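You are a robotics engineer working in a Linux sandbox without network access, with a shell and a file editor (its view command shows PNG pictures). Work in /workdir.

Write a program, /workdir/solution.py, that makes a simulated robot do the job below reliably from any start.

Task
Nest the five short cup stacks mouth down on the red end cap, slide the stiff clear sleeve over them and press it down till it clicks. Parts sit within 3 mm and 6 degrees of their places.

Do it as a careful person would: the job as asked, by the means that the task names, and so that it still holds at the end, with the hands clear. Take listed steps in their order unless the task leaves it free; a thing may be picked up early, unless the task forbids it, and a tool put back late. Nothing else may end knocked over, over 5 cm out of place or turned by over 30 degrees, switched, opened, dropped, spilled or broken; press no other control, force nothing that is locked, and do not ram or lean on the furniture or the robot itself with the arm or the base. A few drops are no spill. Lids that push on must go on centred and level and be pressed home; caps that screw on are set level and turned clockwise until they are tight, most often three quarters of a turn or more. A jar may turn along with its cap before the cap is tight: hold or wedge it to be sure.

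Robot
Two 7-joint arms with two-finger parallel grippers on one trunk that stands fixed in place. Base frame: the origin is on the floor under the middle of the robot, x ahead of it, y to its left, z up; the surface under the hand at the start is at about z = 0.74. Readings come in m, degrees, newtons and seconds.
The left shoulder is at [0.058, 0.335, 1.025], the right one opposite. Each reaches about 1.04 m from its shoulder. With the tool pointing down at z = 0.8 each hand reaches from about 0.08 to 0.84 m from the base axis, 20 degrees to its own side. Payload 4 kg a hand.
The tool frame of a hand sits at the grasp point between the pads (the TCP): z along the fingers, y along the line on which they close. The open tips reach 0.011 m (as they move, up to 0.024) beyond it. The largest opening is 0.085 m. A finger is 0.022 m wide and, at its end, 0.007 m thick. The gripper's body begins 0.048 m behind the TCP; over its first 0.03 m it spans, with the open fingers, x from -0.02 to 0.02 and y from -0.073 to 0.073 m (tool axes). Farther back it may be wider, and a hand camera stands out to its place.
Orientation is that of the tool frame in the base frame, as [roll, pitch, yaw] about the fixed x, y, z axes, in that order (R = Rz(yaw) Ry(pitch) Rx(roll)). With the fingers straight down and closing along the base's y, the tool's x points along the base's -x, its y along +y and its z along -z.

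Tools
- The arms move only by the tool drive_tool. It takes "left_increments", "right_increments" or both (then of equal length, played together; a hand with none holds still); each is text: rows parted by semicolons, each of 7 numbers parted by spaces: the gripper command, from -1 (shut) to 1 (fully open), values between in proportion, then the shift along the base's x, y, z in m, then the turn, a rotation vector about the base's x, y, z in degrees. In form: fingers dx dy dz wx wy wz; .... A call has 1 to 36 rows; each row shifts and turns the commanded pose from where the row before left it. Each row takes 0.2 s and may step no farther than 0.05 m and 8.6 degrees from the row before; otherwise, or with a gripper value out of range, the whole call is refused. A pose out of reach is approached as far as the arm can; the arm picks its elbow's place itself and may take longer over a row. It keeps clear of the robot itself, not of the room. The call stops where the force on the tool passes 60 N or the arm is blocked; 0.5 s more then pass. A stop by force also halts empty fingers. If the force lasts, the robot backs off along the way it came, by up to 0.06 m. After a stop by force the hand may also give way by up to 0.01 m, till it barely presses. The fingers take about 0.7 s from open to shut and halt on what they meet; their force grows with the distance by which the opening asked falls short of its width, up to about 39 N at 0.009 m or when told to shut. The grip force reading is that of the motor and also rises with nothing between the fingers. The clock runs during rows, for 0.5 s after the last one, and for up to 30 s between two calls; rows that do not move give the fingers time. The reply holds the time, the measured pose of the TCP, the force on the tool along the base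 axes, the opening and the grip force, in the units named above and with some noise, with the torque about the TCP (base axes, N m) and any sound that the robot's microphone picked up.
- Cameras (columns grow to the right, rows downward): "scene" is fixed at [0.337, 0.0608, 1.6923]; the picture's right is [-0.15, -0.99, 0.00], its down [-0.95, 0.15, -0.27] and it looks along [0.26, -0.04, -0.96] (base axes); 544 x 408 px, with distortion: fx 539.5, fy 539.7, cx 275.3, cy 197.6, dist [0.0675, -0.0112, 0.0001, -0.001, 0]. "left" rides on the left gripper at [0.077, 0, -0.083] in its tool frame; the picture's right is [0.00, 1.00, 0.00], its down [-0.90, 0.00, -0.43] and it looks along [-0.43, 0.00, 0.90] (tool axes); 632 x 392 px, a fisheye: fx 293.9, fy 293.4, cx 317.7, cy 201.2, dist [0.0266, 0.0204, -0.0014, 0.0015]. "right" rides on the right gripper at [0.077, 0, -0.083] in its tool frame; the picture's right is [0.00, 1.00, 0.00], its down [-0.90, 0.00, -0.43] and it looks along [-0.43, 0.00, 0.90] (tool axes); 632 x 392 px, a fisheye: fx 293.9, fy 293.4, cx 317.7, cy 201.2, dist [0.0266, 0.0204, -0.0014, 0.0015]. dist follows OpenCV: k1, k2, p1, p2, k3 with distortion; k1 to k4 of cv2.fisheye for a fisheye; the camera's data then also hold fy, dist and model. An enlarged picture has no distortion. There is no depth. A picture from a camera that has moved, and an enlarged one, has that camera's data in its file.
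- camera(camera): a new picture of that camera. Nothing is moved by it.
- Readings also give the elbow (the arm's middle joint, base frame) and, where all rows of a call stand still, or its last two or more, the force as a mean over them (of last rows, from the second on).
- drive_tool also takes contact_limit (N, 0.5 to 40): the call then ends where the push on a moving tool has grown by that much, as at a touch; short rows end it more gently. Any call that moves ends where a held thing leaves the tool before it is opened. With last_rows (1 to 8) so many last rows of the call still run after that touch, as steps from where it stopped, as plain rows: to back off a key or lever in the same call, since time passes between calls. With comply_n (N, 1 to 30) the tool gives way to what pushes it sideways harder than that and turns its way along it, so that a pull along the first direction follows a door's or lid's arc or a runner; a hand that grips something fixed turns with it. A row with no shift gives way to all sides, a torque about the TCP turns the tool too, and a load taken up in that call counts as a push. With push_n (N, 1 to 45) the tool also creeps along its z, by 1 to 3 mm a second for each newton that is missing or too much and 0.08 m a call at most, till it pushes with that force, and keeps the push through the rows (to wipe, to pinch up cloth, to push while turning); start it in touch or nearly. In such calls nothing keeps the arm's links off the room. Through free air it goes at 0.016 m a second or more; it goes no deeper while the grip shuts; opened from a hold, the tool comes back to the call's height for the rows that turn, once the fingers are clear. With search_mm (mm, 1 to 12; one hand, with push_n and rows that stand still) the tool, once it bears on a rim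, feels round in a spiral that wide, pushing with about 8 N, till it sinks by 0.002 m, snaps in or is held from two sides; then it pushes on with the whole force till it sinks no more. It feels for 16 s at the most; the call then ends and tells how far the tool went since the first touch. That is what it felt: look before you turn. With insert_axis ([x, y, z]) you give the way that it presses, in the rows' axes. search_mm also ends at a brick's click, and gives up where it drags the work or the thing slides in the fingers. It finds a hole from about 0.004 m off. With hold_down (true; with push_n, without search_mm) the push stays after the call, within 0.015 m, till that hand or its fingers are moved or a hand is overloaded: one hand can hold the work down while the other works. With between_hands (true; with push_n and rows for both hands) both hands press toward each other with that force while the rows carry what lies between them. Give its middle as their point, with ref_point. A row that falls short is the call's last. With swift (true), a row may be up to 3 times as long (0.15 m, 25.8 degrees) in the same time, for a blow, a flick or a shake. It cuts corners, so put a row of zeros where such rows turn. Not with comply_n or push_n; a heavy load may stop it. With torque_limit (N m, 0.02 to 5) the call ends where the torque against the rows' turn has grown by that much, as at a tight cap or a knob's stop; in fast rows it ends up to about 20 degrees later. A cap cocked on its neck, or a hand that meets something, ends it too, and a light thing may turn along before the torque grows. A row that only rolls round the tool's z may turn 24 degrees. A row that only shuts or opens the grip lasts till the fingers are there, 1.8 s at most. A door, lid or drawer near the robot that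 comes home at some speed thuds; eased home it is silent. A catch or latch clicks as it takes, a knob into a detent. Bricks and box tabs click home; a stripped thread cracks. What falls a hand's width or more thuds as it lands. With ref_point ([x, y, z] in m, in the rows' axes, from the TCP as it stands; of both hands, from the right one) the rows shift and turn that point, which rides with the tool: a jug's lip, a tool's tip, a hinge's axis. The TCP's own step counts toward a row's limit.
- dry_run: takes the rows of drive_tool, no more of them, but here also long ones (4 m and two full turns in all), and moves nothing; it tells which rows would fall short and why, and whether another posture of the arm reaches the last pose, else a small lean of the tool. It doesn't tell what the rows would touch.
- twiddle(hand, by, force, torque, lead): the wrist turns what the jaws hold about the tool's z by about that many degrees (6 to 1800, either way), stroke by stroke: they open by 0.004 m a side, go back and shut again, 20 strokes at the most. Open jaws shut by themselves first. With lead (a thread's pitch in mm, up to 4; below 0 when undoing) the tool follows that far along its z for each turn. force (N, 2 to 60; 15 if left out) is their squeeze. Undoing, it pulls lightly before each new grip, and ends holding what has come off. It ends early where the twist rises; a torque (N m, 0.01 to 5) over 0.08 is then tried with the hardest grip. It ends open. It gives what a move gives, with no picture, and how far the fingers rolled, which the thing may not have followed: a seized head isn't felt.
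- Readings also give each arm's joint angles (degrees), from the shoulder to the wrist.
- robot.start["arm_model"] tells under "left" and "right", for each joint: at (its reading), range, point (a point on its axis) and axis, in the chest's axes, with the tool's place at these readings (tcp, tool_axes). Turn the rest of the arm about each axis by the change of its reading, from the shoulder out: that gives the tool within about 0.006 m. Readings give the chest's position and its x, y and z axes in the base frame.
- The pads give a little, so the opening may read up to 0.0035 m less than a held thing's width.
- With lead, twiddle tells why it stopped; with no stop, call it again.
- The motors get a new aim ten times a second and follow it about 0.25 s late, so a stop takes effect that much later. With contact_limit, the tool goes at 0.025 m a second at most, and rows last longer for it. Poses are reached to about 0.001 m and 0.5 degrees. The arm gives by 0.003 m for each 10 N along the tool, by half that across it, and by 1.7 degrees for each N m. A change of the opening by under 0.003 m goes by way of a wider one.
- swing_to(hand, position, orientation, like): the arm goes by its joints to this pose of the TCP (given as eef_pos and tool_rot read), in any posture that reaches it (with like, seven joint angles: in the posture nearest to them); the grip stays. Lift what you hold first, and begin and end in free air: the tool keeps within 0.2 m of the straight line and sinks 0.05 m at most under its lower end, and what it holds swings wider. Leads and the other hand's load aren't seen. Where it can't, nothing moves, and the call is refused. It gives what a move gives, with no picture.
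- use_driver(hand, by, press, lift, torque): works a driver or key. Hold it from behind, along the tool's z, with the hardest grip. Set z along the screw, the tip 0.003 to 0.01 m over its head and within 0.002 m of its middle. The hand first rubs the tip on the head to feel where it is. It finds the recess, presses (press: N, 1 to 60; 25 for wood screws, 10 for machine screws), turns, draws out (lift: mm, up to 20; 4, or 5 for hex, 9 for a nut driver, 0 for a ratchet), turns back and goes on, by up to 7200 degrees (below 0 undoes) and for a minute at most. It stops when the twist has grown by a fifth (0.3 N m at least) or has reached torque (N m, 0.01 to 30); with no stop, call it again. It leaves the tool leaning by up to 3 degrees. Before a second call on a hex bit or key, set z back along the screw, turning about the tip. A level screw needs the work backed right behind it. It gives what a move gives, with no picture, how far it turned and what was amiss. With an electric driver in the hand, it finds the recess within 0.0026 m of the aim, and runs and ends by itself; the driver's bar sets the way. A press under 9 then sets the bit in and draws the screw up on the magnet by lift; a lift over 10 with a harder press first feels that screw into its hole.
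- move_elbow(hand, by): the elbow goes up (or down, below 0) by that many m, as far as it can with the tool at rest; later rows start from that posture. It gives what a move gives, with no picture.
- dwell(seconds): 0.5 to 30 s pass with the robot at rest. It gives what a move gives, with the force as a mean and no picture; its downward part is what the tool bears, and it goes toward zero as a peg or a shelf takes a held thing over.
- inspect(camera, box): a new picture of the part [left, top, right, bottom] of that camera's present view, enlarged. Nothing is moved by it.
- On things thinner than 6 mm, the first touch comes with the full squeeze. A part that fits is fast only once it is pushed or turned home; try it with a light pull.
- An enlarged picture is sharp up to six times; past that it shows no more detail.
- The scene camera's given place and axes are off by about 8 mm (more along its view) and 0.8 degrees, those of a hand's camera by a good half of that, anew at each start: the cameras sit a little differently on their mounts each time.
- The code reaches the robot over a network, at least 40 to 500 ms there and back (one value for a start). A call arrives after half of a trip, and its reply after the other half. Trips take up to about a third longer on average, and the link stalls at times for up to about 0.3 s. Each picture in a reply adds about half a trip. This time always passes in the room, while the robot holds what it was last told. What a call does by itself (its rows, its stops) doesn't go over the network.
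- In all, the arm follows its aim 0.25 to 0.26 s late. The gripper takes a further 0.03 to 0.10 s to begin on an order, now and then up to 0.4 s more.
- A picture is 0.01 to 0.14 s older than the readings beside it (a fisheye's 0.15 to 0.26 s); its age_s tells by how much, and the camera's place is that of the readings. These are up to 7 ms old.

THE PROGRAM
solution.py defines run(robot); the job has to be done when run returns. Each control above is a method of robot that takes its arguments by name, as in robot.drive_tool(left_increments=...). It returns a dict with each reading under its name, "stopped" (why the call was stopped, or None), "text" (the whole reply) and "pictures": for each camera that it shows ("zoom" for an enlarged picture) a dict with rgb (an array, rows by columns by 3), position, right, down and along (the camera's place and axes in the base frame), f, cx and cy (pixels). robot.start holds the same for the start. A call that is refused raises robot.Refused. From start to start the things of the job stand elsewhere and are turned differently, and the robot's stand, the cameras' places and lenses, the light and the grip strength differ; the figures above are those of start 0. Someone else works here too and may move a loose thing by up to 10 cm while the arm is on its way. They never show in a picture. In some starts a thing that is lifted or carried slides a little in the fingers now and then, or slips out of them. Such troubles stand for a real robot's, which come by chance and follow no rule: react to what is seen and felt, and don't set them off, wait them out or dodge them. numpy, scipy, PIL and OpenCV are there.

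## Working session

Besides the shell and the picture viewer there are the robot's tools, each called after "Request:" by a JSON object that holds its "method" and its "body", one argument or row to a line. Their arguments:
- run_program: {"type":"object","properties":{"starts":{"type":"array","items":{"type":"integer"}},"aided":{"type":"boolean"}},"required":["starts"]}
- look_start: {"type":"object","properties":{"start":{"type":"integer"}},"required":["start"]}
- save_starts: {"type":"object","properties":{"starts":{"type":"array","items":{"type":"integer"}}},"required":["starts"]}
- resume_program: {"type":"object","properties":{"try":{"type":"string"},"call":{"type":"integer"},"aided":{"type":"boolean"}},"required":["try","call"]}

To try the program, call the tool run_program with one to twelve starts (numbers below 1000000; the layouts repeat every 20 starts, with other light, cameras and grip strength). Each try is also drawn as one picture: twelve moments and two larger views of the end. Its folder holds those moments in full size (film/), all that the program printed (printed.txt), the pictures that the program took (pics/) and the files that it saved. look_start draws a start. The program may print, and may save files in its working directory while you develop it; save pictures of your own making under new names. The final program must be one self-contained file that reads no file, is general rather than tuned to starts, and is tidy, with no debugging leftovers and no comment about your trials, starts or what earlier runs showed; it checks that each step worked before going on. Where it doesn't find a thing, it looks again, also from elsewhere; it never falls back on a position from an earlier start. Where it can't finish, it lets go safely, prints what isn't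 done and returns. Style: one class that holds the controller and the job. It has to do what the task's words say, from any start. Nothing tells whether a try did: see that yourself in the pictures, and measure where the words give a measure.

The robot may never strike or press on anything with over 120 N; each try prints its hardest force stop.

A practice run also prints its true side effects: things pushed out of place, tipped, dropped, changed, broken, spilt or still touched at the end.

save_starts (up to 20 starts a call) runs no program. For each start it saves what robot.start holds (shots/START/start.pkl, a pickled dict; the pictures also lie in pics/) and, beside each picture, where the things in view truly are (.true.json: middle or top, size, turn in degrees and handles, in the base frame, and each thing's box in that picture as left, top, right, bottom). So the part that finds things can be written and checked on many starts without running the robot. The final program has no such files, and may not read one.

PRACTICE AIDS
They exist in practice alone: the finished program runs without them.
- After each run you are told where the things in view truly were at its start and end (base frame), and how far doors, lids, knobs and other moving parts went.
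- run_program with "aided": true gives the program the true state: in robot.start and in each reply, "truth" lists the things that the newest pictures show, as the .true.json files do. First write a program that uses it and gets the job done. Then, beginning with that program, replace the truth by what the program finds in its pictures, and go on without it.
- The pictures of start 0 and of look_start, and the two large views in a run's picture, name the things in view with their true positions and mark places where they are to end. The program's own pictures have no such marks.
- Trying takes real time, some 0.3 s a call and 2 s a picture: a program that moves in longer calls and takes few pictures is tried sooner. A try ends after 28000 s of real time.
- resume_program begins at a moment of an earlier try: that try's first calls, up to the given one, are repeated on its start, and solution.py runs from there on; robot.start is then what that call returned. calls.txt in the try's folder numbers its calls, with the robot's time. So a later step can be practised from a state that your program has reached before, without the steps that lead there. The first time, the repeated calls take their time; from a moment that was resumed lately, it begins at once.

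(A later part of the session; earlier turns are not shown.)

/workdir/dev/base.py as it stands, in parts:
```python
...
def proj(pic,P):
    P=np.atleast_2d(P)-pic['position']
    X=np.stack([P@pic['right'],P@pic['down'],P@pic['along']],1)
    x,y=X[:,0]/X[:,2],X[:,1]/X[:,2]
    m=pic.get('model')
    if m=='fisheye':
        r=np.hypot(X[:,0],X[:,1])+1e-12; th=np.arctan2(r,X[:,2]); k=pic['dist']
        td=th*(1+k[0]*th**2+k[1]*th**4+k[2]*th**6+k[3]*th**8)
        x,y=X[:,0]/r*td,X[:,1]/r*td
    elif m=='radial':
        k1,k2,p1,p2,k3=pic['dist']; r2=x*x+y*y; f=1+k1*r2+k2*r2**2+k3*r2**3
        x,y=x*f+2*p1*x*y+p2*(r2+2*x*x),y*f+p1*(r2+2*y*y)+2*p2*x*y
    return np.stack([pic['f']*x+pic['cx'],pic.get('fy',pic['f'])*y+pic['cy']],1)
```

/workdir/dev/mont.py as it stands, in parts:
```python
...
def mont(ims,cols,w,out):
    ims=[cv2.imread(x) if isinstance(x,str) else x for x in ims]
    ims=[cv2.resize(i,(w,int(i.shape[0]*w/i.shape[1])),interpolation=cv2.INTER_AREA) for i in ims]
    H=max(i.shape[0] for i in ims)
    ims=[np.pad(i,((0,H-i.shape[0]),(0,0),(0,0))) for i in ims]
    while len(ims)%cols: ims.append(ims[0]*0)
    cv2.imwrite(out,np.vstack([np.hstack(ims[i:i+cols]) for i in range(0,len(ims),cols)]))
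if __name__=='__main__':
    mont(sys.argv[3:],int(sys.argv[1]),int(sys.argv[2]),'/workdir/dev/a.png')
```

Request:
{"method": "run_program", "body": {
  "starts": [24,31,43,59,66,77],
  "aided": true
}}

```text
start 24: the program ran to its end; ended at 101 s after 69 calls; force stops 0; side effects: none; picture: runs/007_start24/film.png
truly, at the start (base frame, m): five-cup stack middle [0.522, 0.044, 0.773], turned 144.0 degrees; five-cup stack middle [0.554, 0.175, 0.773], turned -18.0 degrees; five-cup stack middle [0.64, 0.027, 0.773], turned -43.0 degrees; five-cup stack middle [0.85, 0.119, 0.773], turned -133.0 degrees; five-cup stack middle [0.581, -0.074, 0.773], turned 151.0 degrees; stiff clear sleeve middle [0.546, -0.235, 0.819], turned -168.0 degrees; red scrap tray middle [0.385, 0.39, 0.751], turned -90.0 degrees; red sleeve end cap middle [0.67, -0.115, 0.756], turned -90.0 degrees; brass cone nut middle [0.385, 0.51, 0.861], turned -90.0 degrees; nylon pilot cone middle [0.385, 0.51, 0.835], turned -90.0 degrees; new curling die middle [0.385, 0.51, 0.81], turned -90.0 degrees; sleeving leaflet middle [0.845, -0.202, 0.873], turned -86.0 degrees; curling punch leaflet middle [0.653, 0.55, 0.873], turned -90.0 degrees
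truly, at the end (base frame, m): five-cup stack middle [0.522, 0.044, 0.773], turned 144.0 degrees; five-cup stack middle [0.554, 0.175, 0.773], turned -18.0 degrees; five-cup stack middle [0.64, 0.027, 0.773], turned -43.0 degrees; five-cup stack middle [0.85, 0.119, 0.773], turned -133.0 degrees; five-cup stack middle [0.581, -0.074, 0.773], turned 151.0 degrees; stiff clear sleeve middle [0.546, -0.235, 0.819], turned -168.0 degrees; red sleeve end cap middle [0.67, -0.115, 0.756], turned -90.0 degrees; sleeving leaflet middle [0.845, -0.202, 0.873], turned -86.0 degrees; brass cone nut middle [0.385, 0.51, 0.861], turned -90.0 degrees; nylon pilot cone middle [0.385, 0.51, 0.835], turned -90.0 degrees; new curling die middle [0.385, 0.51, 0.81], turned -90.0 degrees; red scrap tray middle [0.385, 0.39, 0.751], turned -90.0 degrees; curling punch leaflet middle [0.653, 0.55, 0.873], turned -90.0 degrees; worn curling die middle [0.385, 0.615, 0.748], turned -78.0 degrees

start 31: the program ran to its end; ended at 93 s after 68 calls; force stops 0; side effects: none; picture: runs/007_start31/film.png
truly, at the start (base frame, m): five-cup stack middle [0.46, 0.152, 0.773], turned -101.0 degrees; five-cup stack middle [0.535, 0.283, 0.773], turned 116.0 degrees; five-cup stack middle [0.689, 0.266, 0.773], turned -3.0 degrees; five-cup stack middle [0.766, 0.382, 0.773], turned 26.0 degrees; five-cup stack middle [0.553, -0.076, 0.773], turned 113.0 degrees; stiff clear sleeve middle [0.536, 0.064, 0.819], turned 97.0 degrees; red sleeve end cap middle [0.62, 0.085, 0.756], turned -90.0 degrees; red scrap tray middle [0.335, 0.59, 0.751], turned -90.0 degrees; sleeving leaflet middle [0.791, -0.024, 0.873], turned -91.0 degrees
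truly, at the end (base frame, m): five-cup stack middle [0.46, 0.152, 0.773], turned -101.0 degrees; five-cup stack middle [0.535, 0.283, 0.773], turned 116.0 degrees; five-cup stack middle [0.689, 0.266, 0.773], turned -3.0 degrees; five-cup stack middle [0.766, 0.382, 0.773], turned 26.0 degrees; five-cup stack middle [0.553, -0.076, 0.773], turned 113.0 degrees; stiff clear sleeve middle [0.536, 0.064, 0.819], turned 97.0 degrees; red sleeve end cap middle [0.62, 0.085, 0.756], turned -90.0 degrees; sleeving leaflet middle [0.791, -0.024, 0.873], turned -91.0 degrees; red scrap tray middle [0.335, 0.59, 0.751], turned -90.0 degrees; brass cone nut middle [0.335, 0.71, 0.861], turned -90.0 degrees; nylon pilot cone middle [0.335, 0.71, 0.835], turned -90.0 degrees; new curling die middle [0.335, 0.71, 0.81], turned -90.0 degrees

start 43: the program ran to its end; ended at 80 s after 68 calls; force stops 0; side effects: none; picture: runs/007_start43/film.png
truly, at the start (base frame, m): five-cup stack middle [0.517, -0.026, 0.773], turned 109.0 degrees; five-cup stack middle [0.662, 0.184, 0.773], turned -29.0 degrees; five-cup stack middle [0.644, 0.073, 0.773], turned -37.0 degrees; five-cup stack middle [0.853, 0.198, 0.773], turned -12.0 degrees; five-cup stack middle [0.582, -0.301, 0.773], turned 179.0 degrees; stiff clear sleeve middle [0.632, -0.157, 0.819], turned -11.0 degrees; red sleeve end cap middle [0.67, -0.065, 0.756], turned -90.0 degrees; red scrap tray middle [0.385, 0.44, 0.751], turned -90.0 degrees
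truly, at the end (base frame, m): five-cup stack middle [0.517, -0.026, 0.773], turned 109.0 degrees; five-cup stack middle [0.662, 0.184, 0.773], turned -29.0 degrees; five-cup stack middle [0.644, 0.073, 0.773], turned -37.0 degrees; five-cup stack middle [0.853, 0.198, 0.773], turned -12.0 degrees; five-cup stack middle [0.582, -0.301, 0.773], turned 179.0 degrees; stiff clear sleeve middle [0.632, -0.157, 0.819], turned -11.0 degrees; red sleeve end cap middle [0.67, -0.065, 0.756], turned -90.0 degrees; sleeving leaflet middle [0.874, -0.065, 0.873], turned -90.0 degrees; brass cone nut middle [0.385, 0.56, 0.861], turned -90.0 degrees; nylon pilot cone middle [0.385, 0.56, 0.835], turned -90.0 degrees; new curling die middle [0.385, 0.56, 0.81], turned -90.0 degrees; red scrap tray middle [0.385, 0.44, 0.751], turned -90.0 degrees; curling punch leaflet middle [0.653, 0.6, 0.873], turned -90.0 degrees; worn curling die middle [0.385, 0.665, 0.748], turned -78.0 degrees

start 59: the program ran to its end; ended at 82 s after 68 calls; force stops 0; side effects: none; picture: runs/007_start59/film.png
truly, at the start (base frame, m): five-cup stack middle [0.582, 0.132, 0.773], turned -133.0 degrees; five-cup stack middle [0.69, 0.094, 0.773], turned 34.0 degrees; five-cup stack middle [0.74, -0.009, 0.773], turned -170.0 degrees; five-cup stack middle [0.68, 0.198, 0.773], turned -96.0 degrees; five-cup stack middle [0.591, -0.095, 0.773], turned -151.0 degrees; stiff clear sleeve middle [0.712, -0.361, 0.819], turned 121.0 degrees; brass cone nut middle [0.435, 0.51, 0.861], turned -90.0 degrees; red scrap tray middle [0.435, 0.39, 0.751], turned -90.0 degrees; nylon pilot cone middle [0.435, 0.51, 0.835], turned -90.0 degrees; new curling die middle [0.435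, 0.51, 0.81], turned -90.0 degrees; red sleeve end cap middle [0.72, -0.115, 0.756], turned -90.0 degrees
truly, at the end (base frame, m): five-cup stack middle [0.582, 0.132, 0.773], turned -133.0 degrees; five-cup stack middle [0.69, 0.094, 0.773], turned 34.0 degrees; five-cup stack middle [0.74, -0.009, 0.773], turned -170.0 degrees; five-cup stack middle [0.68, 0.198, 0.773], turned -96.0 degrees; five-cup stack middle [0.591, -0.095, 0.773], turned -151.0 degrees; stiff clear sleeve middle [0.712, -0.361, 0.819], turned 121.0 degrees; red sleeve end cap middle [0.72, -0.115, 0.756], turned -90.0 degrees; sleeving leaflet middle [0.907, -0.093, 0.873], turned -92.0 degrees; brass cone nut middle [0.435, 0.51, 0.861], turned -90.0 degrees; nylon pilot cone middle [0.435, 0.51, 0.835], turned -90.0 degrees; new curling die middle [0.435, 0.51, 0.81], turned -90.0 degrees; red scrap tray middle [0.435, 0.39, 0.751], turned -90.0 degrees; worn curling die middle [0.435, 0.615, 0.748], turned -78.0 degrees; curling punch leaflet middle [0.703, 0.55, 0.873], turned -90.0 degrees

start 66: the program ran to its end; ended at 84 s after 69 calls; force stops 0; side effects: none; picture: runs/007_start66/film.png
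truly, at the start (base frame, m): five-cup stack middle [0.539, 0.101, 0.773], turned -140.0 degrees; five-cup stack middle [0.666, 0.089, 0.773], turned -79.0 degrees; five-cup stack middle [0.666, -0.003, 0.773], turned 163.0 degrees; five-cup stack middle [0.705, 0.195, 0.773], turned 107.0 degrees; five-cup stack middle [0.533, -0.237, 0.773], turned -146.0 degrees; stiff clear sleeve middle [0.626, -0.252, 0.819], turned -123.0 degrees; red sleeve end cap middle [0.67, -0.115, 0.756], turned -90.0 degrees; sleeving leaflet middle [0.82, -0.119, 0.873], turned -92.0 degrees; red scrap tray middle [0.385, 0.39, 0.751], turned -90.0 degrees; brass cone nut middle [0.385, 0.51, 0.861], turned -90.0 degrees; nylon pilot cone middle [0.385, 0.51, 0.835], turned -90.0 degrees; new curling die middle [0.385, 0.51, 0.81], turned -90.0 degrees
truly, at the end (base frame, m): five-cup stack middle [0.539, 0.101, 0.773], turned -140.0 degrees; five-cup stack middle [0.666, 0.089, 0.773], turned -79.0 degrees; five-cup stack middle [0.666, -0.003, 0.773], turned 163.0 degrees; five-cup stack middle [0.705, 0.195, 0.773], turned 107.0 degrees; five-cup stack middle [0.533, -0.237, 0.773], turned -146.0 degrees; stiff clear sleeve middle [0.626, -0.252, 0.819], turned -123.0 degrees; red sleeve end cap middle [0.67, -0.115, 0.756], turned -90.0 degrees; sleeving leaflet middle [0.82, -0.119, 0.873], turned -92.0 degrees; brass cone nut middle [0.385, 0.51, 0.861], turned -90.0 degrees; nylon pilot cone middle [0.385, 0.51, 0.835], turned -90.0 degrees; new curling die middle [0.385, 0.51, 0.81], turned -90.0 degrees; red scrap tray middle [0.385, 0.39, 0.751], turned -90.0 degrees; curling punch leaflet middle [0.653, 0.55, 0.873], turned -90.0 degrees; worn curling die middle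 [0.385, 0.615, 0.748], turned -78.0 degrees

start 77: the program ran to its end; ended at 105 s after 69 calls; force stops 0; side effects: none; picture: runs/007_start77/film.png
truly, at the start (base frame, m): five-cup stack middle [0.585, 0.225, 0.773], turned 145.0 degrees; five-cup stack middle [0.715, 0.279, 0.773], turned 56.0 degrees; five-cup stack middle [0.721, 0.154, 0.773], turned 72.0 degrees; five-cup stack middle [0.718, 0.378, 0.773], turned -4.0 degrees; five-cup stack middle [0.639, 0.061, 0.773], turned 71.0 degrees; stiff clear sleeve middle [0.648, -0.11, 0.819], turned -14.0 degrees; red scrap tray middle [0.435, 0.54, 0.751], turned -90.0 degrees; red sleeve end cap middle [0.72, 0.035, 0.756], turned -90.0 degrees; brass cone nut middle [0.435, 0.66, 0.861], turned -90.0 degrees; nylon pilot cone middle [0.435, 0.66, 0.835], turned -90.0 degrees; blue hose plug middle [0.545, -0.507, 0.748], turned -180.0 degrees; new curling die middle [0.435, 0.66, 0.81], turned -90.0 degrees; red hose plug middle [0.465, -0.512, 0.748], turned -180.0 degrees
truly, at the end (base frame, m): five-cup stack middle [0.585, 0.225, 0.773], turned 145.0 degrees; five-cup stack middle [0.715, 0.279, 0.773], turned 56.0 degrees; five-cup stack middle [0.721, 0.154, 0.773], turned 72.0 degrees; five-cup stack middle [0.718, 0.378, 0.773], turned -4.0 degrees; five-cup stack middle [0.639, 0.061, 0.773], turned 71.0 degrees; stiff clear sleeve middle [0.648, -0.11, 0.819], turned -14.0 degrees; red sleeve end cap middle [0.72, 0.035, 0.756], turned -90.0 degrees; sleeving leaflet middle [0.924, 0.035, 0.873], turned -90.0 degrees; brass cone nut middle [0.435, 0.66, 0.861], turned -90.0 degrees; red scrap tray middle [0.435, 0.54, 0.751], turned -90.0 degrees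; nylon pilot cone middle [0.435, 0.66, 0.835], turned -90.0 degrees; new curling die middle [0.435, 0.66, 0.81], turned -90.0 degrees
```

```bash
cd /workdir; cut -c1-700 runs/007_start24/extra.txt; cut -d']' -f1 runs/007_start59/extra.txt | head -14 | tr '\n' ' '; python3 - <<'EOF'
import sys; sys.path.insert(0,'dev')
from base import *; from mont import mont
ims=[]
for s in (24,31,59):
    l=pickle.load(open(f'runs/007_start{s}/log.pkl','rb'))
    ims+=[o['pictures'][o['hand']]['rgb'][:,:,::-1] for o in l if o.get('tag')=='survey']
mont(ims,3,632,'dev/a.png')
l=pickle.load(open(f'runs/007_start66/log.pkl','rb'))
mont([o['pictures']['zoom']['rgb'][:,:,::-1] for o in l if o.get('tag') in('cap','cup','sleeve')],6,300,'dev/b.png')
EOF
```

```text
0 [0.5 0.5] [-179.8, -40.0, 19.7] [-11.2, 29.1, -46.9, 88.8, 43.5, 35.2, -32.9]
1 [0.4 0.3] [-179.8, -40.0, 19.7] [-10.6, 29.4, -45.7, 90.1, 44.5, 33.4, -34.1]
2 [-1.   0.4] [-179.8, -39.9, 19.7] [-9.5, 29.7, -43.9, 91.9, 45.9, 31.2, -36.0]
3 [-0.5  0.5] [-179.8, -39.9, 19.7] [-8.6, 30.2, -42.3, 93.0, 47.1, 29.4, -37.3]
4 [-0.3 -0.1] [-179.8, -40.0, 19.7] [-7.6, 30.5, -40.3, 94.5, 48.6, 27.2, -39.1]
5 [ 0.5 -0.5] [-179.8, -40.0, 19.7] [-6.4, 31.1, -38.3, 95.4, 50.0, 25.3, -40.8]
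6 [-1.   0.5] [-179.8, -39.9, 19.7] [-4.9, 31.4, -36.2, 96.7, 51.6, 23.3, -42.8]
7 [0.1 0. ] [-179.8, -40.0, 19.7] [-3.6, 31.9, -33.9, 97.6, 53.1, 21.4, -44.7]
8 [ 0.2 -0.8] [-179.8, -40.0, 19.7] [-1.9, 32.3, -31.2, 98.7, 54.9, 19.2, -46.9]
9 [-0.3  0.4] [-179.8, -39.9, 19.7] [0.2, 32.8, -28.1, 99.7, 56.8, 16.9, -49.5]
10 [ 0.7 -0.3] [-179.8, -40.0, 19.8] [2.2, 33.3, -24.8, 100.5, 58.7, 14.5, -51.9]
11 [0.2 0.1] [-179.8, -40.0, 19.7] [4.8, 33.7, -21.0, 101.4, 60.6, 12.0, -54.8]
12 [-0.2  0.1] [-179.8, -40.0, 19.7] [7.9, 34.2, -16.5, 102.3, 62.5, 9.1, -57.8]
13 [-0.3  0.4] [-179.8, -40.0, 19.7] [11.7, 34.7, -10.8, 103.1, 64.2, 5.7, -60.8]
{'stopped': None, 'text': 'right hand would fall short: row 2 (row 2: joint 4 at its end (1 is at the shoulder); short by 0.031 m and 0.0 degrees; no clear posture reaches the last pose from here; it does with the tool turned by [10.0, -28.0, 0.0] degrees about the base axes)', 'right hand would fall short': 'row 2 (row 2: joint 4 at its end (1 is at the shoulder); short by 0.031 m and 0.0 degrees; no clear posture reaches the last pose from here; it does with the tool turned by [10.0, -28.0, 0.0] degrees about the base axes)', 'truth': [{'name': 'five-cup stack', 'centre': [0.522, 0.044, 0.773], 'size': [0.05, 0.05, 0.067], 'yaw': 144.0, 'tilt': 0, 'foot_top_z': [0.74, 0.807]}, {'name': 'fi
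{'stopped': None, 'text': 'every row is in reach', 'every row is in reach': '', 'truth': [{'name': 'five-cup stack', 'centre': [0.522, 0.044, 0.773], 'size': [0.05, 0.05, 0.067], 'yaw': 144.0, 'tilt': 0, 'foot_top_z': [0.74, 0.807]}, {'name': 'five-cup stack', 'centre': [0.554, 0.175, 0.773], 'size': [0.05, 0.05, 0.067], 'yaw': -18.0, 'tilt': 0, 'foot_top_z': [0.74, 0.807]}, {'name': 'five-cup stack', 'centre': [0.64, 0.027, 0.773], 'size': [0.05, 0.05, 0.067], 'yaw': -43.0, 'tilt': 0, 'foot_top_z': [0.74, 0.807]}, {'name': 'five-cup stack', 'centre': [0.85, 0.119, 0.773], 'size': [0.05, 0.05, 0.067], 'yaw': -133.0, 'tilt': 0, 'foot_top_z': [0.74, 0.807]}, {'name': 'five-cup stack', 'centre'
0 [-0.6 -0.6 1 [0.8 0.3 2 [-0.2 -0.1 3 [0.3 0.7 4 [-0.1 -0.4 5 [0.4 0.4 6 [-0.3  0.1 7 [ 0.5 -0.1 8 [-0.1  0.1 9 [-0.3  0.  10 [ 0.1 -0.3 11 [ 0.6 -0.  12 [-0.7 -0.5 13 [0.8 0.4 
```

View /workdir/dev/a.png

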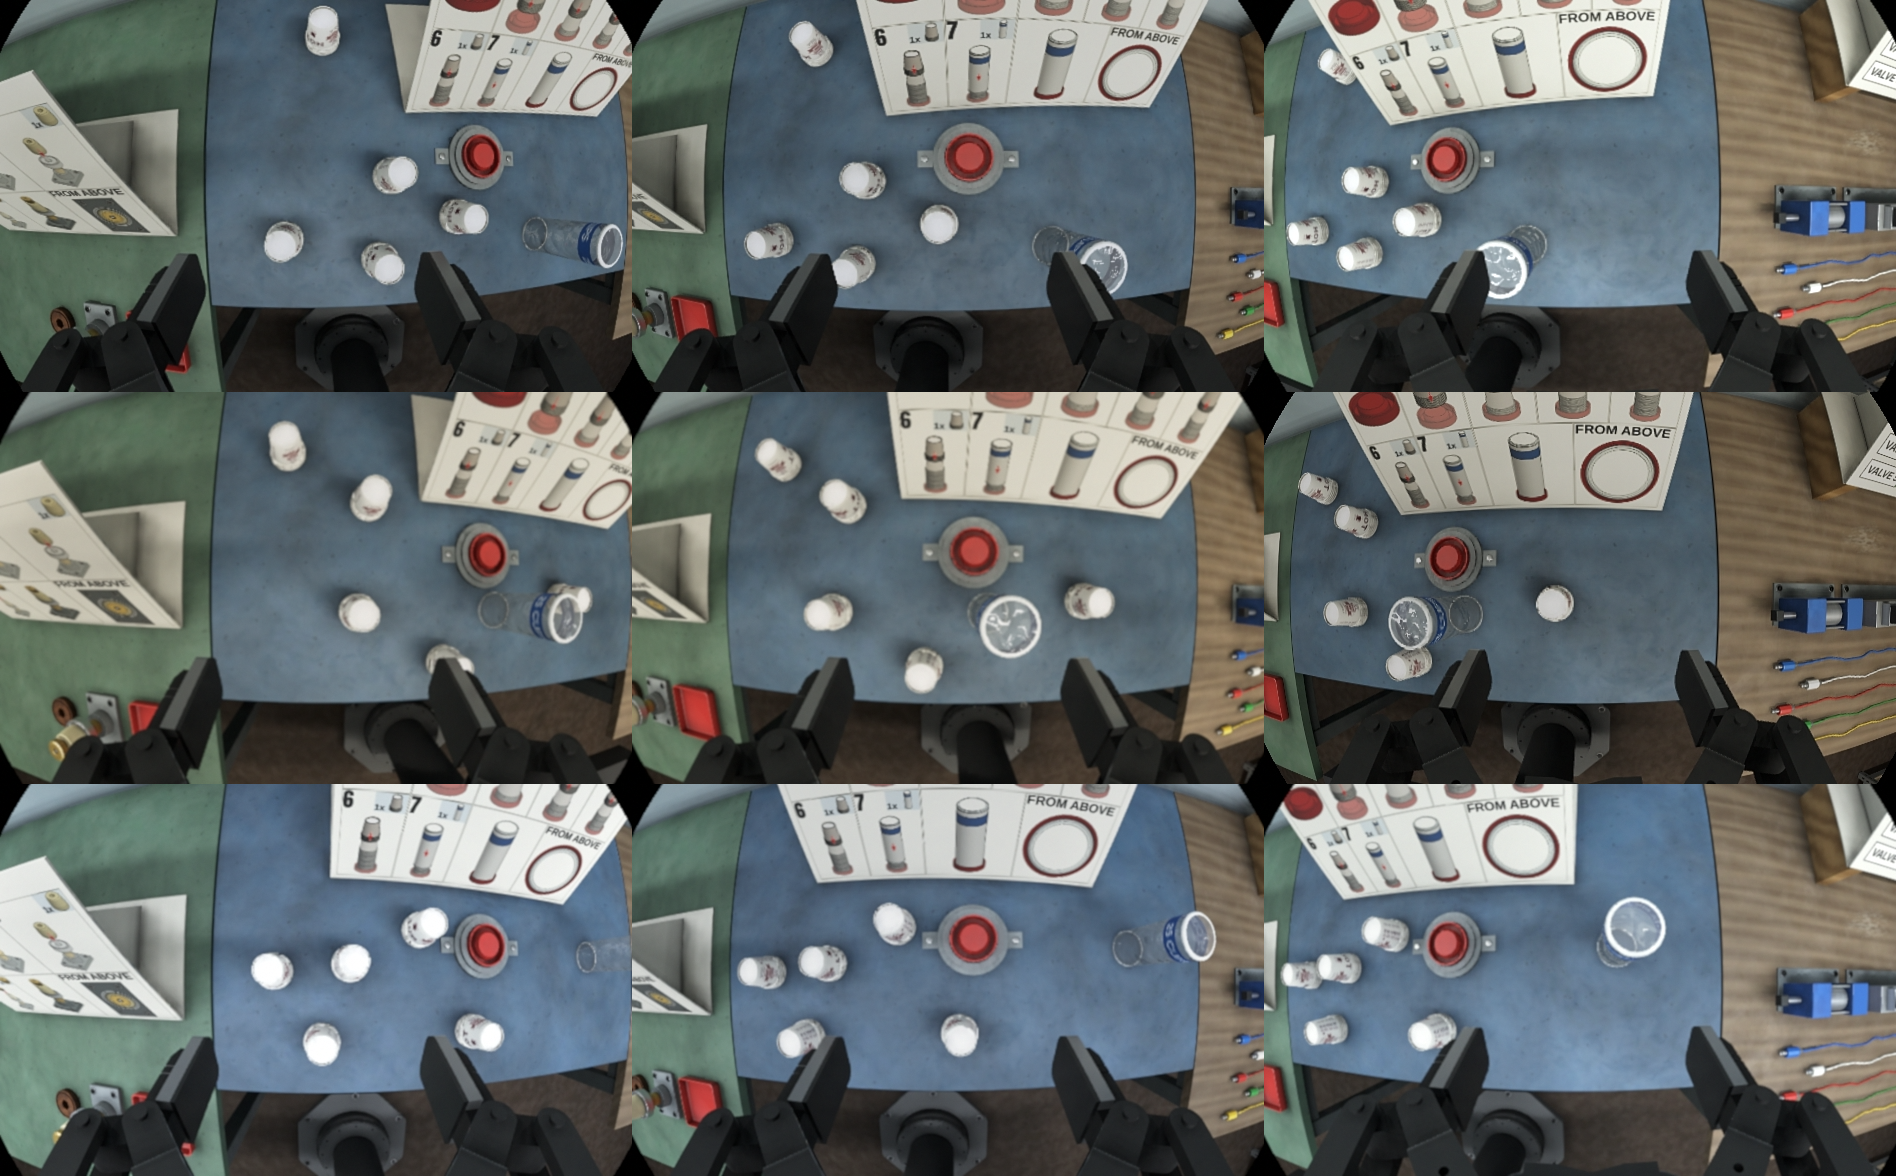

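View /workdir/dev/b.png

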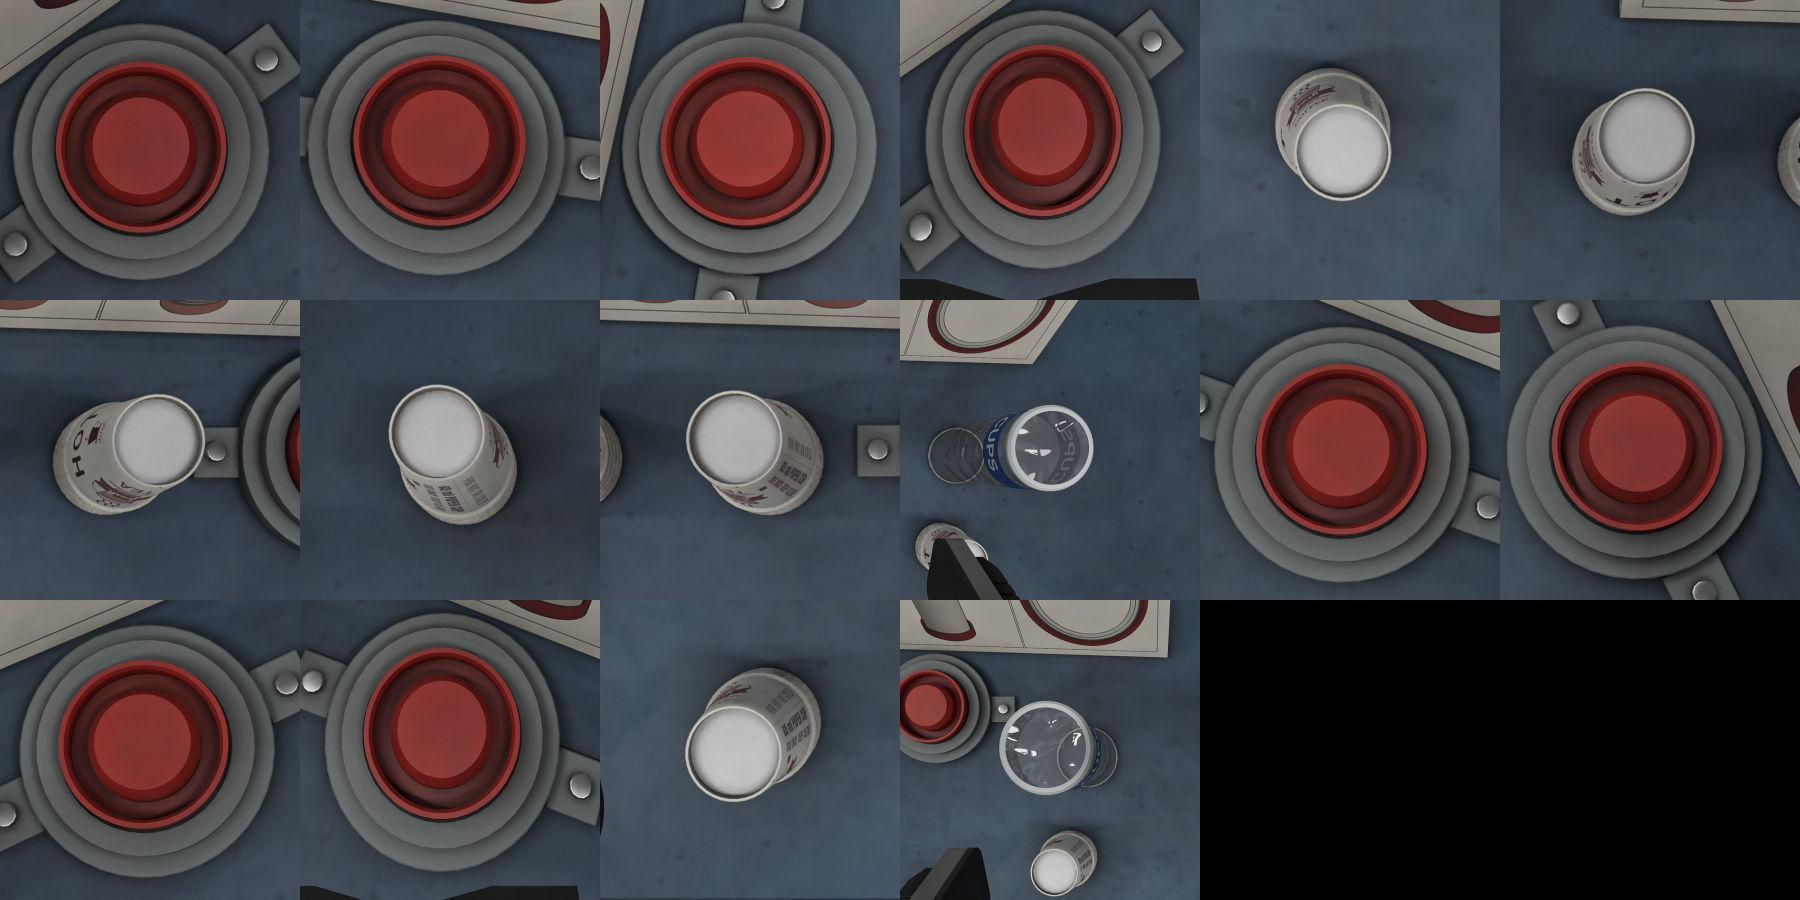

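```bash
cd /workdir; cat > dev/geo.py <<'EOF'
import sys; sys.path.insert(0,'/workdir/dev')
from base import *; from mont import mont
from scipy.optimize import least_squares
from scipy.ndimage import map_coordinates, gaussian_filter
def corr(pic,m):
    A=np.stack([pic['right'],pic['down'],pic['along']]); U,_,V=np.linalg.svd(A); A=U@V
    q=dict(pic); q['position']=pic['position']+m[:3]@A
    A=Rot.from_rotvec(m[3:]).as_matrix()@A
    q['right'],q['down'],q['along']=A
    return q
ang=np.linspace(0,2*np.pi,90,endpoint=False); CS=np.stack([np.cos(ang),np.sin(ang),0*ang],1)
def edges(pic,img,c,r,sign,rng):
    offs=np.linspace(-rng,rng,61)
    P=c+CS[:,None,:]*(r+offs)[None,:,None]
    uv=proj(pic,P.reshape(-1,3)); pr=map_coordinates(img,[uv[:,1],uv[:,0]],order=1).reshape(len(ang),-1)
    g=np.gradient(pr,axis=1)*sign; k=np.argmax(g[:,1:-1],1)+1; i=np.arange(len(k))
    a,b_,c_=g[i,k-1],g[i,k],g[i,k+1]; d=np.clip(0.5*(a-c_)/np.minimum(a-2*b_+c_,-1e-6),-1,1)
    return proj(pic,c+CS*(r+offs[k]+d*(offs[1]-offs[0]))[:,None])
def back(pic,uv,z):
    d=np.stack([(uv[:,0]-pic['cx'])/pic['f'],(uv[:,1]-pic['cy'])/pic.get('fy',pic['f']),np.ones(len(uv))],1)@np.stack([pic['right'],pic['down'],pic['along']])
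    return pic['position']+d*((z-pic['position'][2])/d[:,2])[:,None]
def calib(l,h,free=True):
    obs=[o for o in l if o.get('tag')=='cap' and o['hand']==h]
    R0=np.array([0.032,0.0290,0.018]); sg=[-1,1,-1]; data=[]
    for o in obs:
        pic=o['pictures']['zoom']; rgb=pic['rgb'].astype(float)
        m=(rgb[...,0]>1.6*rgb[...,1]).astype(np.uint8); n,lab,st,ce=cv2.connectedComponentsWithStats(m); k=1+np.argmax(st[1:,4])
        c=back(pic,ce[k][None],0.765)[0]; img=gaussian_filter(rgb[...,0],1.2)
        for rng in (0.002,0.0012,0.001):
            E=[edges(pic,img,c,r,s,rng) for r,s in zip(R0,sg)]
            f=lambda x:np.concatenate([np.linalg.norm(back(pic,e,x[2])-x,axis=1)-r for e,r in zip(E,R0)])
            c=least_squares(f,c,loss='cauchy',f_scale=0.0003,x_scale=0.001).x
        data.append((pic,E))
    def f(x):
        out=[]
        for pic,E in data:
            q=corr(pic,x[:6])
            for j,e in enumerate(E):
                z=x[8]+(x[12] if j==2 else 0)
                out.append(np.linalg.norm(back(q,e,z)[:,:2]-x[6:8],axis=1)-x[9+j])
        return np.concatenate(out+[x[:3]/0.004*1e-4,x[3:6]/0.008*1e-4])
    x=least_squares(f,np.r_[np.zeros(6),obs[0]['P'][:2],0.765,R0,0],loss='cauchy',f_scale=0.0002,x_scale=0.001).x
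    return x,np.median(abs(f(x))),len(obs),obs[0]['P']
if __name__=='__main__':
  np.set_printoptions(precision=2,suppress=True,linewidth=200)
  for s in (24,31,43,59,66,77):
    l=pickle.load(open(f'/workdir/runs/007_start{s}/log.pkl','rb'))
    for h in ('left','right'):
        x,r,n,P=calib(l,h)
        print(s,h,n,'t',x[:3]*1e3,'w',np.degrees(x[3:6]),'cap err',(x[6:9]-[*P[:2],0.765])*1e3,'r',x[9:]*1e3,'res %.3f'%(r*1e3))
EOF
python3 dev/geo.py
```

```text
24 left 4 t [3.32 0.62 8.16] w [ 0.26 -0.34 -0.59] cap err [-0.42 -0.75  1.15] r [31.64 29.62 17.79  3.1 ] res 0.030
24 right 4 t [0.12 1.39 0.89] w [-0.02  0.66  0.02] cap err [-0.31  0.45 -1.86] r [31.76 29.73 17.86  3.09] res 0.048
31 left 4 t [-0.16 -4.12  7.86] w [0.26 0.53 0.21] cap err [-0.4  -0.52 -4.08] r [32.13 30.04 18.07  3.18] res 0.063
31 right 4 t [ 0.86 -2.56 -8.79] w [-0.41  0.46  0.01] cap err [ 0.6  -0.94 -2.36] r [31.87 29.85 17.93  3.03] res 0.027
43 left 4 t [ 1.54 -0.43  1.6 ] w [-0.53 -0.18 -0.38] cap err [-0.58  0.59 -1.71] r [31.87 29.84 17.92  3.1 ] res 0.029
43 right 4 t [-0.49 -1.52 -2.41] w [-0.06 -0.14 -0.04] cap err [-0.02  0.12 -0.55] r [31.71 29.7  17.83  3.01] res 0.039
59 left 4 t [ 0.1  -0.33  3.5 ] w [ 0.29  0.38 -0.18] cap err [-0.2   1.68 -1.35] r [31.9  29.84 17.93  3.23] res 0.025
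59 right 4 t [-0.91  4.27 -0.36] w [-0.15  0.49 -0.35] cap err [-0.25  0.52 -3.04] r [31.97 29.89 17.97  3.1 ] res 0.030
66 left 4 t [ 1.91  1.65 -4.95] w [ 0.23 -0.26  0.02] cap err [-0.87  0.95  4.09] r [31.4  29.4  17.66  3.07] res 0.036
66 right 4 t [ 5.17  2.32 -3.86] w [-0.02  0.11 -0.06] cap err [-0.13 -0.41 -4.07] r [32.01 29.97 18.    3.02] res 0.054
77 left 4 t [ 1.3  -5.22  0.3 ] w [ 0.23 -0.34 -0.14] cap err [-0.76  0.11  1.78] r [31.59 29.58 17.76  3.19] res 0.042
77 right 4 t [0.7  0.77 2.11] w [0.19 0.08 0.39] cap err [ 0.44  0.83 -4.17] r [32.07 29.99 18.03  3.15] res 0.029
```

```bash
cd /workdir; sed -i 's/return np.concatenate(out+\[x\[:3\]/return np.concatenate(out+[(x[9:]-[0.0318,0.0298,0.0179,0.0031])*100,x[:3]/' dev/geo.py; sed -i "s/R0=np.array(\[0.032,0.0290,0.018\])/R0=np.array([0.0318,0.0298,0.0179])/; s/np.r_\[np.zeros(6),obs\[0\]\['P'\]\[:2\],0.765,R0,0\]/np.r_[np.zeros(6),obs[0]['P'][:2],0.765,R0,0.0031]/; s/back(pic,e,x\[2\])-x,axis=1)-r for e,r in zip(E,R0)/back(pic,e,x[2]+dz)[:,:2]-x[:2],axis=1)-r for e,r,dz in zip(E,R0,(0,0,.0031))/; s/edges(pic,img,c,r,s,rng) for r,s in zip(R0,sg)/edges(pic,img,c+[0,0,dz],r,s,rng) for r,s,dz in zip(R0,sg,(0,0,.0031))/" dev/geo.py; python3 dev/geo.py; python3 - <<'EOF'
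import sys; sys.path.insert(0,'dev')
from base import *
l=pickle.load(open(f'runs/007_start66/log.pkl','rb'))
np.set_printoptions(precision=2,suppress=True,linewidth=200)
for o in l:
    if 'left_eef_pos' in o: last=o
    if o.get('tag') in ('cap','calib'):
        h=o['hand']; pic=list(o['pictures'].values())[0]
        R=Rot.from_euler('xyz',last[h+'_tool_rot'],degrees=True).as_matrix()
        print(h,o['tag'],(pic['position']-last[h+'_eef_pos'])@R*1e3,pic['along']@R*1e3, pic['right']@R*1e3,pic['f'],pic.get('fy'),pic['cx'],pic['cy'])
EOF
```

```text
24 left 4 t [3.08 1.56 8.43] w [ 0.11 -0.38 -0.57] cap err [-0.23 -0.88 -0.92] r [31.8 29.8 17.9  3.1] res 0.032
24 right 4 t [0.17 1.68 0.96] w [-0.06  0.67  0.02] cap err [-0.24  0.47 -2.54] r [31.8 29.8 17.9  3.1] res 0.049
31 left 4 t [-0.25 -5.59  7.44] w [0.49 0.51 0.21] cap err [-0.74 -0.38 -0.5 ] r [31.8 29.8 17.9  3.1] res 0.068
31 right 4 t [ 0.68 -2.86 -8.83] w [-0.37  0.43  0.01] cap err [ 0.52 -0.98 -1.62] r [31.8 29.8 17.9  3.1] res 0.033
43 left 4 t [ 1.55 -0.8   1.54] w [-0.47 -0.17 -0.38] cap err [-0.64  0.63 -1.09] r [31.8 29.8 17.9  3.1] res 0.031
43 right 4 t [-0.58 -1.03 -2.28] w [-0.13 -0.16 -0.03] cap err [ 0.09  0.16 -1.68] r [31.8 29.8 17.9  3.1] res 0.039
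59 left 4 t [ 0.11 -0.76  3.39] w [ 0.36  0.39 -0.18] cap err [-0.28  1.73 -0.38] r [31.8  29.77 17.9   3.1 ] res 0.028
59 right 4 t [-0.98  3.3  -0.57] w [-0.    0.48 -0.35] cap err [-0.43  0.44 -1.25] r [31.8  29.76 17.9   3.1 ] res 0.034
66 left 4 t [ 1.97  1.82 -4.91] w [ 0.2  -0.25  0.02] cap err [-0.84  0.92  3.7 ] r [31.43 29.45 17.67  3.1 ] res 0.034
66 right 4 t [ 5.09  1.23 -4.15] w [ 0.14  0.11 -0.05] cap err [-0.38 -0.49 -1.67] r [31.8 29.8 17.9  3.1] res 0.054
77 left 4 t [ 1.29 -4.02  0.57] w [ 0.04 -0.34 -0.14] cap err [-0.49 -0.   -0.84] r [31.8 29.8 17.9  3.1] res 0.045
77 right 4 t [ 0.77 -0.47  1.81] w [0.38 0.09 0.38] cap err [ 0.19  0.7  -1.69] r [31.86 29.8  17.9   3.1 ] res 0.032
left calib [ 76.38  -0.24 -83.24] [-429.51    1.83  903.03] [ -1.02 999.93  -2.49] 293.9 293.4 317.7 201.2
left cap [ 76.17  -0.26 -83.12] [-429.74    1.65  902.92] [ -1.06 999.93  -2.4 ] 1970.2 None 296.0 599.2
left calib [ 77.05  -0.55 -83.48] [-430.62    1.53  902.53] [  -1.37 1000.02   -2.33] 293.9 293.4 317.7 201.2
left cap [ 77.05  -0.55 -83.48] [-430.7     1.52  902.48] [ -1.67 999.97  -2.42] 1839.5 None 157.6 264.5
left calib [ 76.63   0.12 -83.56] [-428.9     1.06  903.37] [  -0.73 1000.03   -1.49] 293.9 293.4 317.7 201.2
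left cap [ 76.71   0.14 -83.5 ] [-428.95    0.84  903.33] [ -0.62 999.96  -1.29] 1834.8 None 499.0 264.6
left calib [ 76.52  -0.33 -83.65] [-429.43    0.69  903.24] [  0.3  999.99  -0.63] 293.9 293.4 317.7 201.2
left cap [ 76.39  -0.25 -83.48] [-429.62    0.59  903.13] [   0.09 1000.05   -0.58] 1521.1 None 317.2 -423.5
left calib [ 76.4   -0.72 -83.42] [-430.69    1.07  902.48] [  -1.07 1000.04   -1.74] 293.9 293.4 317.7 201.2
right calib [ 76.39   0.31 -82.71] [-431.08    0.46  902.34] [ -0.82 999.94  -0.94] 293.9 293.4 317.7 201.2
right cap [ 76.35   0.28 -82.84] [-430.88    0.44  902.44] [ -0.74 999.97  -0.9 ] 1943.1 None 327.5 619.6
right calib [ 76.39   0.11 -82.69] [-431.19    0.2   902.3 ] [  -0.8  1000.03   -0.56] 293.9 293.4 317.7 201.2
right cap [ 76.39   0.11 -82.69] [-431.3     0.37  902.23] [ -0.8  999.99  -0.8 ] 1844.3 None 157.2 254.9
right calib [ 76.76   0.34 -82.31] [-429.6     2.48  902.98] [  -0.47 1000.     -3.03] 293.9 293.4 317.7 201.2
right cap [ 76.7    0.34 -82.23] [-429.68    2.74  902.93] [  -0.24 1000.05   -3.12] 1834.8 None 489.6 258.0
right calib [ 76.42   0.13 -82.74] [-430.54    1.81  902.54] [  -0.05 1000.01   -1.98] 293.9 293.4 317.7 201.2
right cap [ 76.5    0.13 -82.8 ] [-430.46    1.75  902.64] [  -0.13 1000.01   -1.92] 1508.1 None 322.9 -414.5
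right calib [ 76.8    0.07 -82.34] [-431.21    0.25  902.27] [  -1.44 1000.01   -0.9 ] 293.9 293.4 317.7 201.2
```

```bash
cd /workdir; cat > dev/geo2.py <<'EOF'
from geo import *
np.set_printoptions(precision=2,suppress=True,linewidth=200)
R0=np.array([0.0318,0.0298,0.0179]); sg=[-1,1,-1]; DZ=(0,0,.0031)
def one(pic):
    rgb=pic['rgb'].astype(float)
    m=(rgb[...,0]>1.6*rgb[...,1]).astype(np.uint8); n,lab,st,ce=cv2.connectedComponentsWithStats(m); k=1+np.argmax(st[1:,4])
    c=back(pic,ce[k][None],0.765)[0]; img=gaussian_filter(rgb[...,0],1.2)
    for rng in (0.002,0.0012,0.001):
        E=[edges(pic,img,c+[0,0,dz],r,s,rng) for r,s,dz in zip(R0,sg,DZ)]
        f=lambda x:np.concatenate([np.linalg.norm(back(pic,e,x[2]+dz)[:,:2]-x[:2],axis=1)-r for e,r,dz in zip(E,R0,DZ)])
        c=least_squares(f,c,loss='cauchy',f_scale=0.0003,x_scale=0.001).x
    return c
for s in (24,31,43,59,66,77):
    l=pickle.load(open(f'/workdir/runs/007_start{s}/log.pkl','rb'))
    for h in ('left','right'):
        obs=[o for o in l if o.get('tag')=='cap' and o['hand']==h]
        pics=[o['pictures']['zoom'] for o in obs]; C=[one(p) for p in pics]
        T=np.array([*obs[0]['P'][:2],0.765])
        def f(x,sc):
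            out=[]
            for p,c in zip(pics,C):
                A=np.stack([p['right'],p['down'],p['along']]); X=A@(c-p['position']); X[2]*=1+x[6]*sc[0]; X*=1+x[7]*sc[1]
                q=corr(p,x[:6]); P=q['position']+X@np.stack([q['right'],q['down'],q['along']])
                out.append(P-T)
            return np.concatenate(out+[x[:3]/0.004*2e-4,x[3:6]/0.008*2e-4,x[6:]*1e-4])
        for sc in ((0,0),(1,0)):
            x=least_squares(f,np.zeros(8),args=(sc,),x_scale=0.001).x
            print(s,h,'t',x[:3]*1e3,'w',np.degrees(x[3:6]),'f%',x[6]*100,'res',f(x,sc)[:12]*1e3)
EOF
cd dev; python3 geo2.py
```

```text
24 left t [0.83 0.59 7.56] w [ 0.29 -0.65 -0.42] f% 0.0 res [ 0.08 -0.11  0.19 -0.41 -0.14 -0.21  0.49 -0.5  -0.08 -0.38 -0.07  0.01]
24 left t [0.72 1.49 3.92] w [ 0.12 -0.66 -0.42] f% 1.14864264720534 res [ 0.13 -0.15  0.13 -0.39 -0.14 -0.2   0.49 -0.51 -0.07 -0.45 -0.01 -0.  ]
24 right t [-0.9   0.16 -1.4 ] w [0.1  0.4  0.06] f% 0.0 res [ 0.4   0.05  0.3   0.27  0.55 -0.32 -0.21  0.02 -0.32 -0.8  -0.12  0.  ]
24 right t [-1.07 -0.83  2.62] w [0.28 0.38 0.06] f% -1.2412296749736107 res [ 0.32  0.02  0.38  0.27  0.55 -0.35 -0.22  0.02 -0.34 -0.71 -0.08  0.02]
31 left t [-4.63 -4.67  7.09] w [ 0.24 -0.17  0.44] f% 0.0 res [-0.   -0.23 -0.11 -0.46  0.44 -0.02 -0.05 -0.35  0.21 -0.19 -0.13 -0.12]
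31 left t [-4.69 -3.95  4.16] w [ 0.11 -0.18  0.44] f% 0.9200195250814027 res [ 0.05 -0.26 -0.18 -0.45  0.44 -0.01 -0.05 -0.35  0.23 -0.25 -0.1  -0.14]
31 right t [ 1.45 31.86 -7.12] w [-6.34  0.72  0.21] f% 0.0 res [ 1.22  0.99  3.18 -0.4  -1.05 -2.79  0.52 -0.09 -3.07 -0.75 -0.92  2.2 ]
31 right t [ 0.43 20.22 19.68] w [-4.67  0.59  0.26] f% -8.36489525961047 res [ 0.52  0.45  3.52 -0.43 -1.24 -2.72  0.2  -0.05 -2.91  0.39 -0.05  2.34]
43 left t [ 2.89 -0.66  0.42] w [-0.66  0.04 -0.44] f% 0.0 res [ 0.17 -0.02  0.03  0.14  0.56 -0.03 -0.61 -0.19 -0.15 -0.37  0.3  -0.04]
43 left t [ 2.93 -1.84  4.93] w [-0.45  0.04 -0.44] f% -1.3954267404013032 res [ 0.1   0.03  0.09  0.13  0.56 -0.04 -0.61 -0.18 -0.16 -0.27  0.24 -0.02]
43 right t [ 0.45 -2.46 -3.85] w [ 0.07 -0.   -0.08] f% 0.0 res [ 0.19  0.15  0.2   0.25  0.1  -0.23  0.12  0.05 -0.17 -0.48 -0.17 -0.01]
43 right t [ 0.46 -3.89  1.9 ] w [ 0.34  0.   -0.08] f% -1.7593838376309834 res [ 0.09  0.11  0.26  0.24  0.08 -0.23  0.1   0.06 -0.17 -0.34 -0.11  0.  ]
59 left t [ 1.52 -0.38  3.12] w [ 0.1   0.44 -0.3 ] f% 0.0 res [ 0.01  0.01 -0.05  0.83  0.84  0.07 -1.18  0.5  -0.   -0.    0.47 -0.1 ]
59 left t [ 1.52 -0.41  3.21] w [ 0.1   0.44 -0.3 ] f% -0.028353373501924375 res [ 0.01  0.01 -0.05  0.83  0.84  0.07 -1.18  0.5  -0.    0.    0.47 -0.1 ]
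59 right t [ 1.23  3.8  -1.94] w [-0.17  0.78 -0.48] f% 0.0 res [ 0.28  0.17 -0.09  0.09  0.38  0.11 -0.34 -0.17 -0.18 -0.5  -0.   -0.06]
59 right t [1.11 2.1  4.77] w [ 0.13  0.78 -0.47] f% -2.0682303909294837 res [ 0.16  0.13  0.    0.08  0.36  0.1  -0.36 -0.16 -0.19 -0.33  0.05 -0.04]
66 left t [ 4.51  2.3  -4.95] w [ 0.02  0.15 -0.11] f% 0.0 res [ 0.02  0.11 -0.44  0.19  0.46  0.42 -0.56 -0.21  0.17 -0.22  0.24 -0.29]
66 left t [4.37 0.34 3.18] w [ 0.38  0.13 -0.1 ] f% -2.4743458745849725 res [-0.11  0.2  -0.25  0.2   0.47  0.33 -0.56 -0.19  0.12 -0.08  0.14 -0.23]
66 right t [ 5.26  1.74 -5.69] w [-0.08  0.19 -0.06] f% 0.0 res [ 0.29  0.2  -0.07 -0.42  0.01  0.1   0.14 -0.5  -0.2  -0.45 -0.23 -0.09]
66 right t [ 5.36 -0.31  2.84] w [ 0.3   0.21 -0.06] f% -2.6012630074880048 res [ 0.15  0.16  0.02 -0.44 -0.02  0.11  0.12 -0.49 -0.2  -0.26 -0.17 -0.07]
77 left t [ 1.94 -4.75 -0.13] w [ 0.07 -0.2  -0.16] f% 0.0 res [ 0.09  0.05  0.02 -0.16  0.27  0.   -0.19 -0.4  -0.05 -0.31  0.07 -0.1 ]
77 left t [ 1.94 -5.1   1.31] w [ 0.13 -0.2  -0.16] f% -0.4411950502255394 res [ 0.07  0.06  0.04 -0.16  0.27 -0.   -0.2  -0.4  -0.05 -0.28  0.06 -0.09]
77 right t [1.94 0.32 0.46] w [0.27 0.22 0.29] f% 0.0 res [ 0.38  0.23 -0.15  0.45  0.09  0.06 -0.31  0.33 -0.01 -0.32  0.01 -0.08]
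77 right t [ 1.82 -0.5   3.76] w [0.42 0.2  0.29] f% -1.0218872155949628 res [ 0.32  0.19 -0.08  0.45  0.1   0.04 -0.32  0.33 -0.02 -0.25  0.06 -0.06]
```

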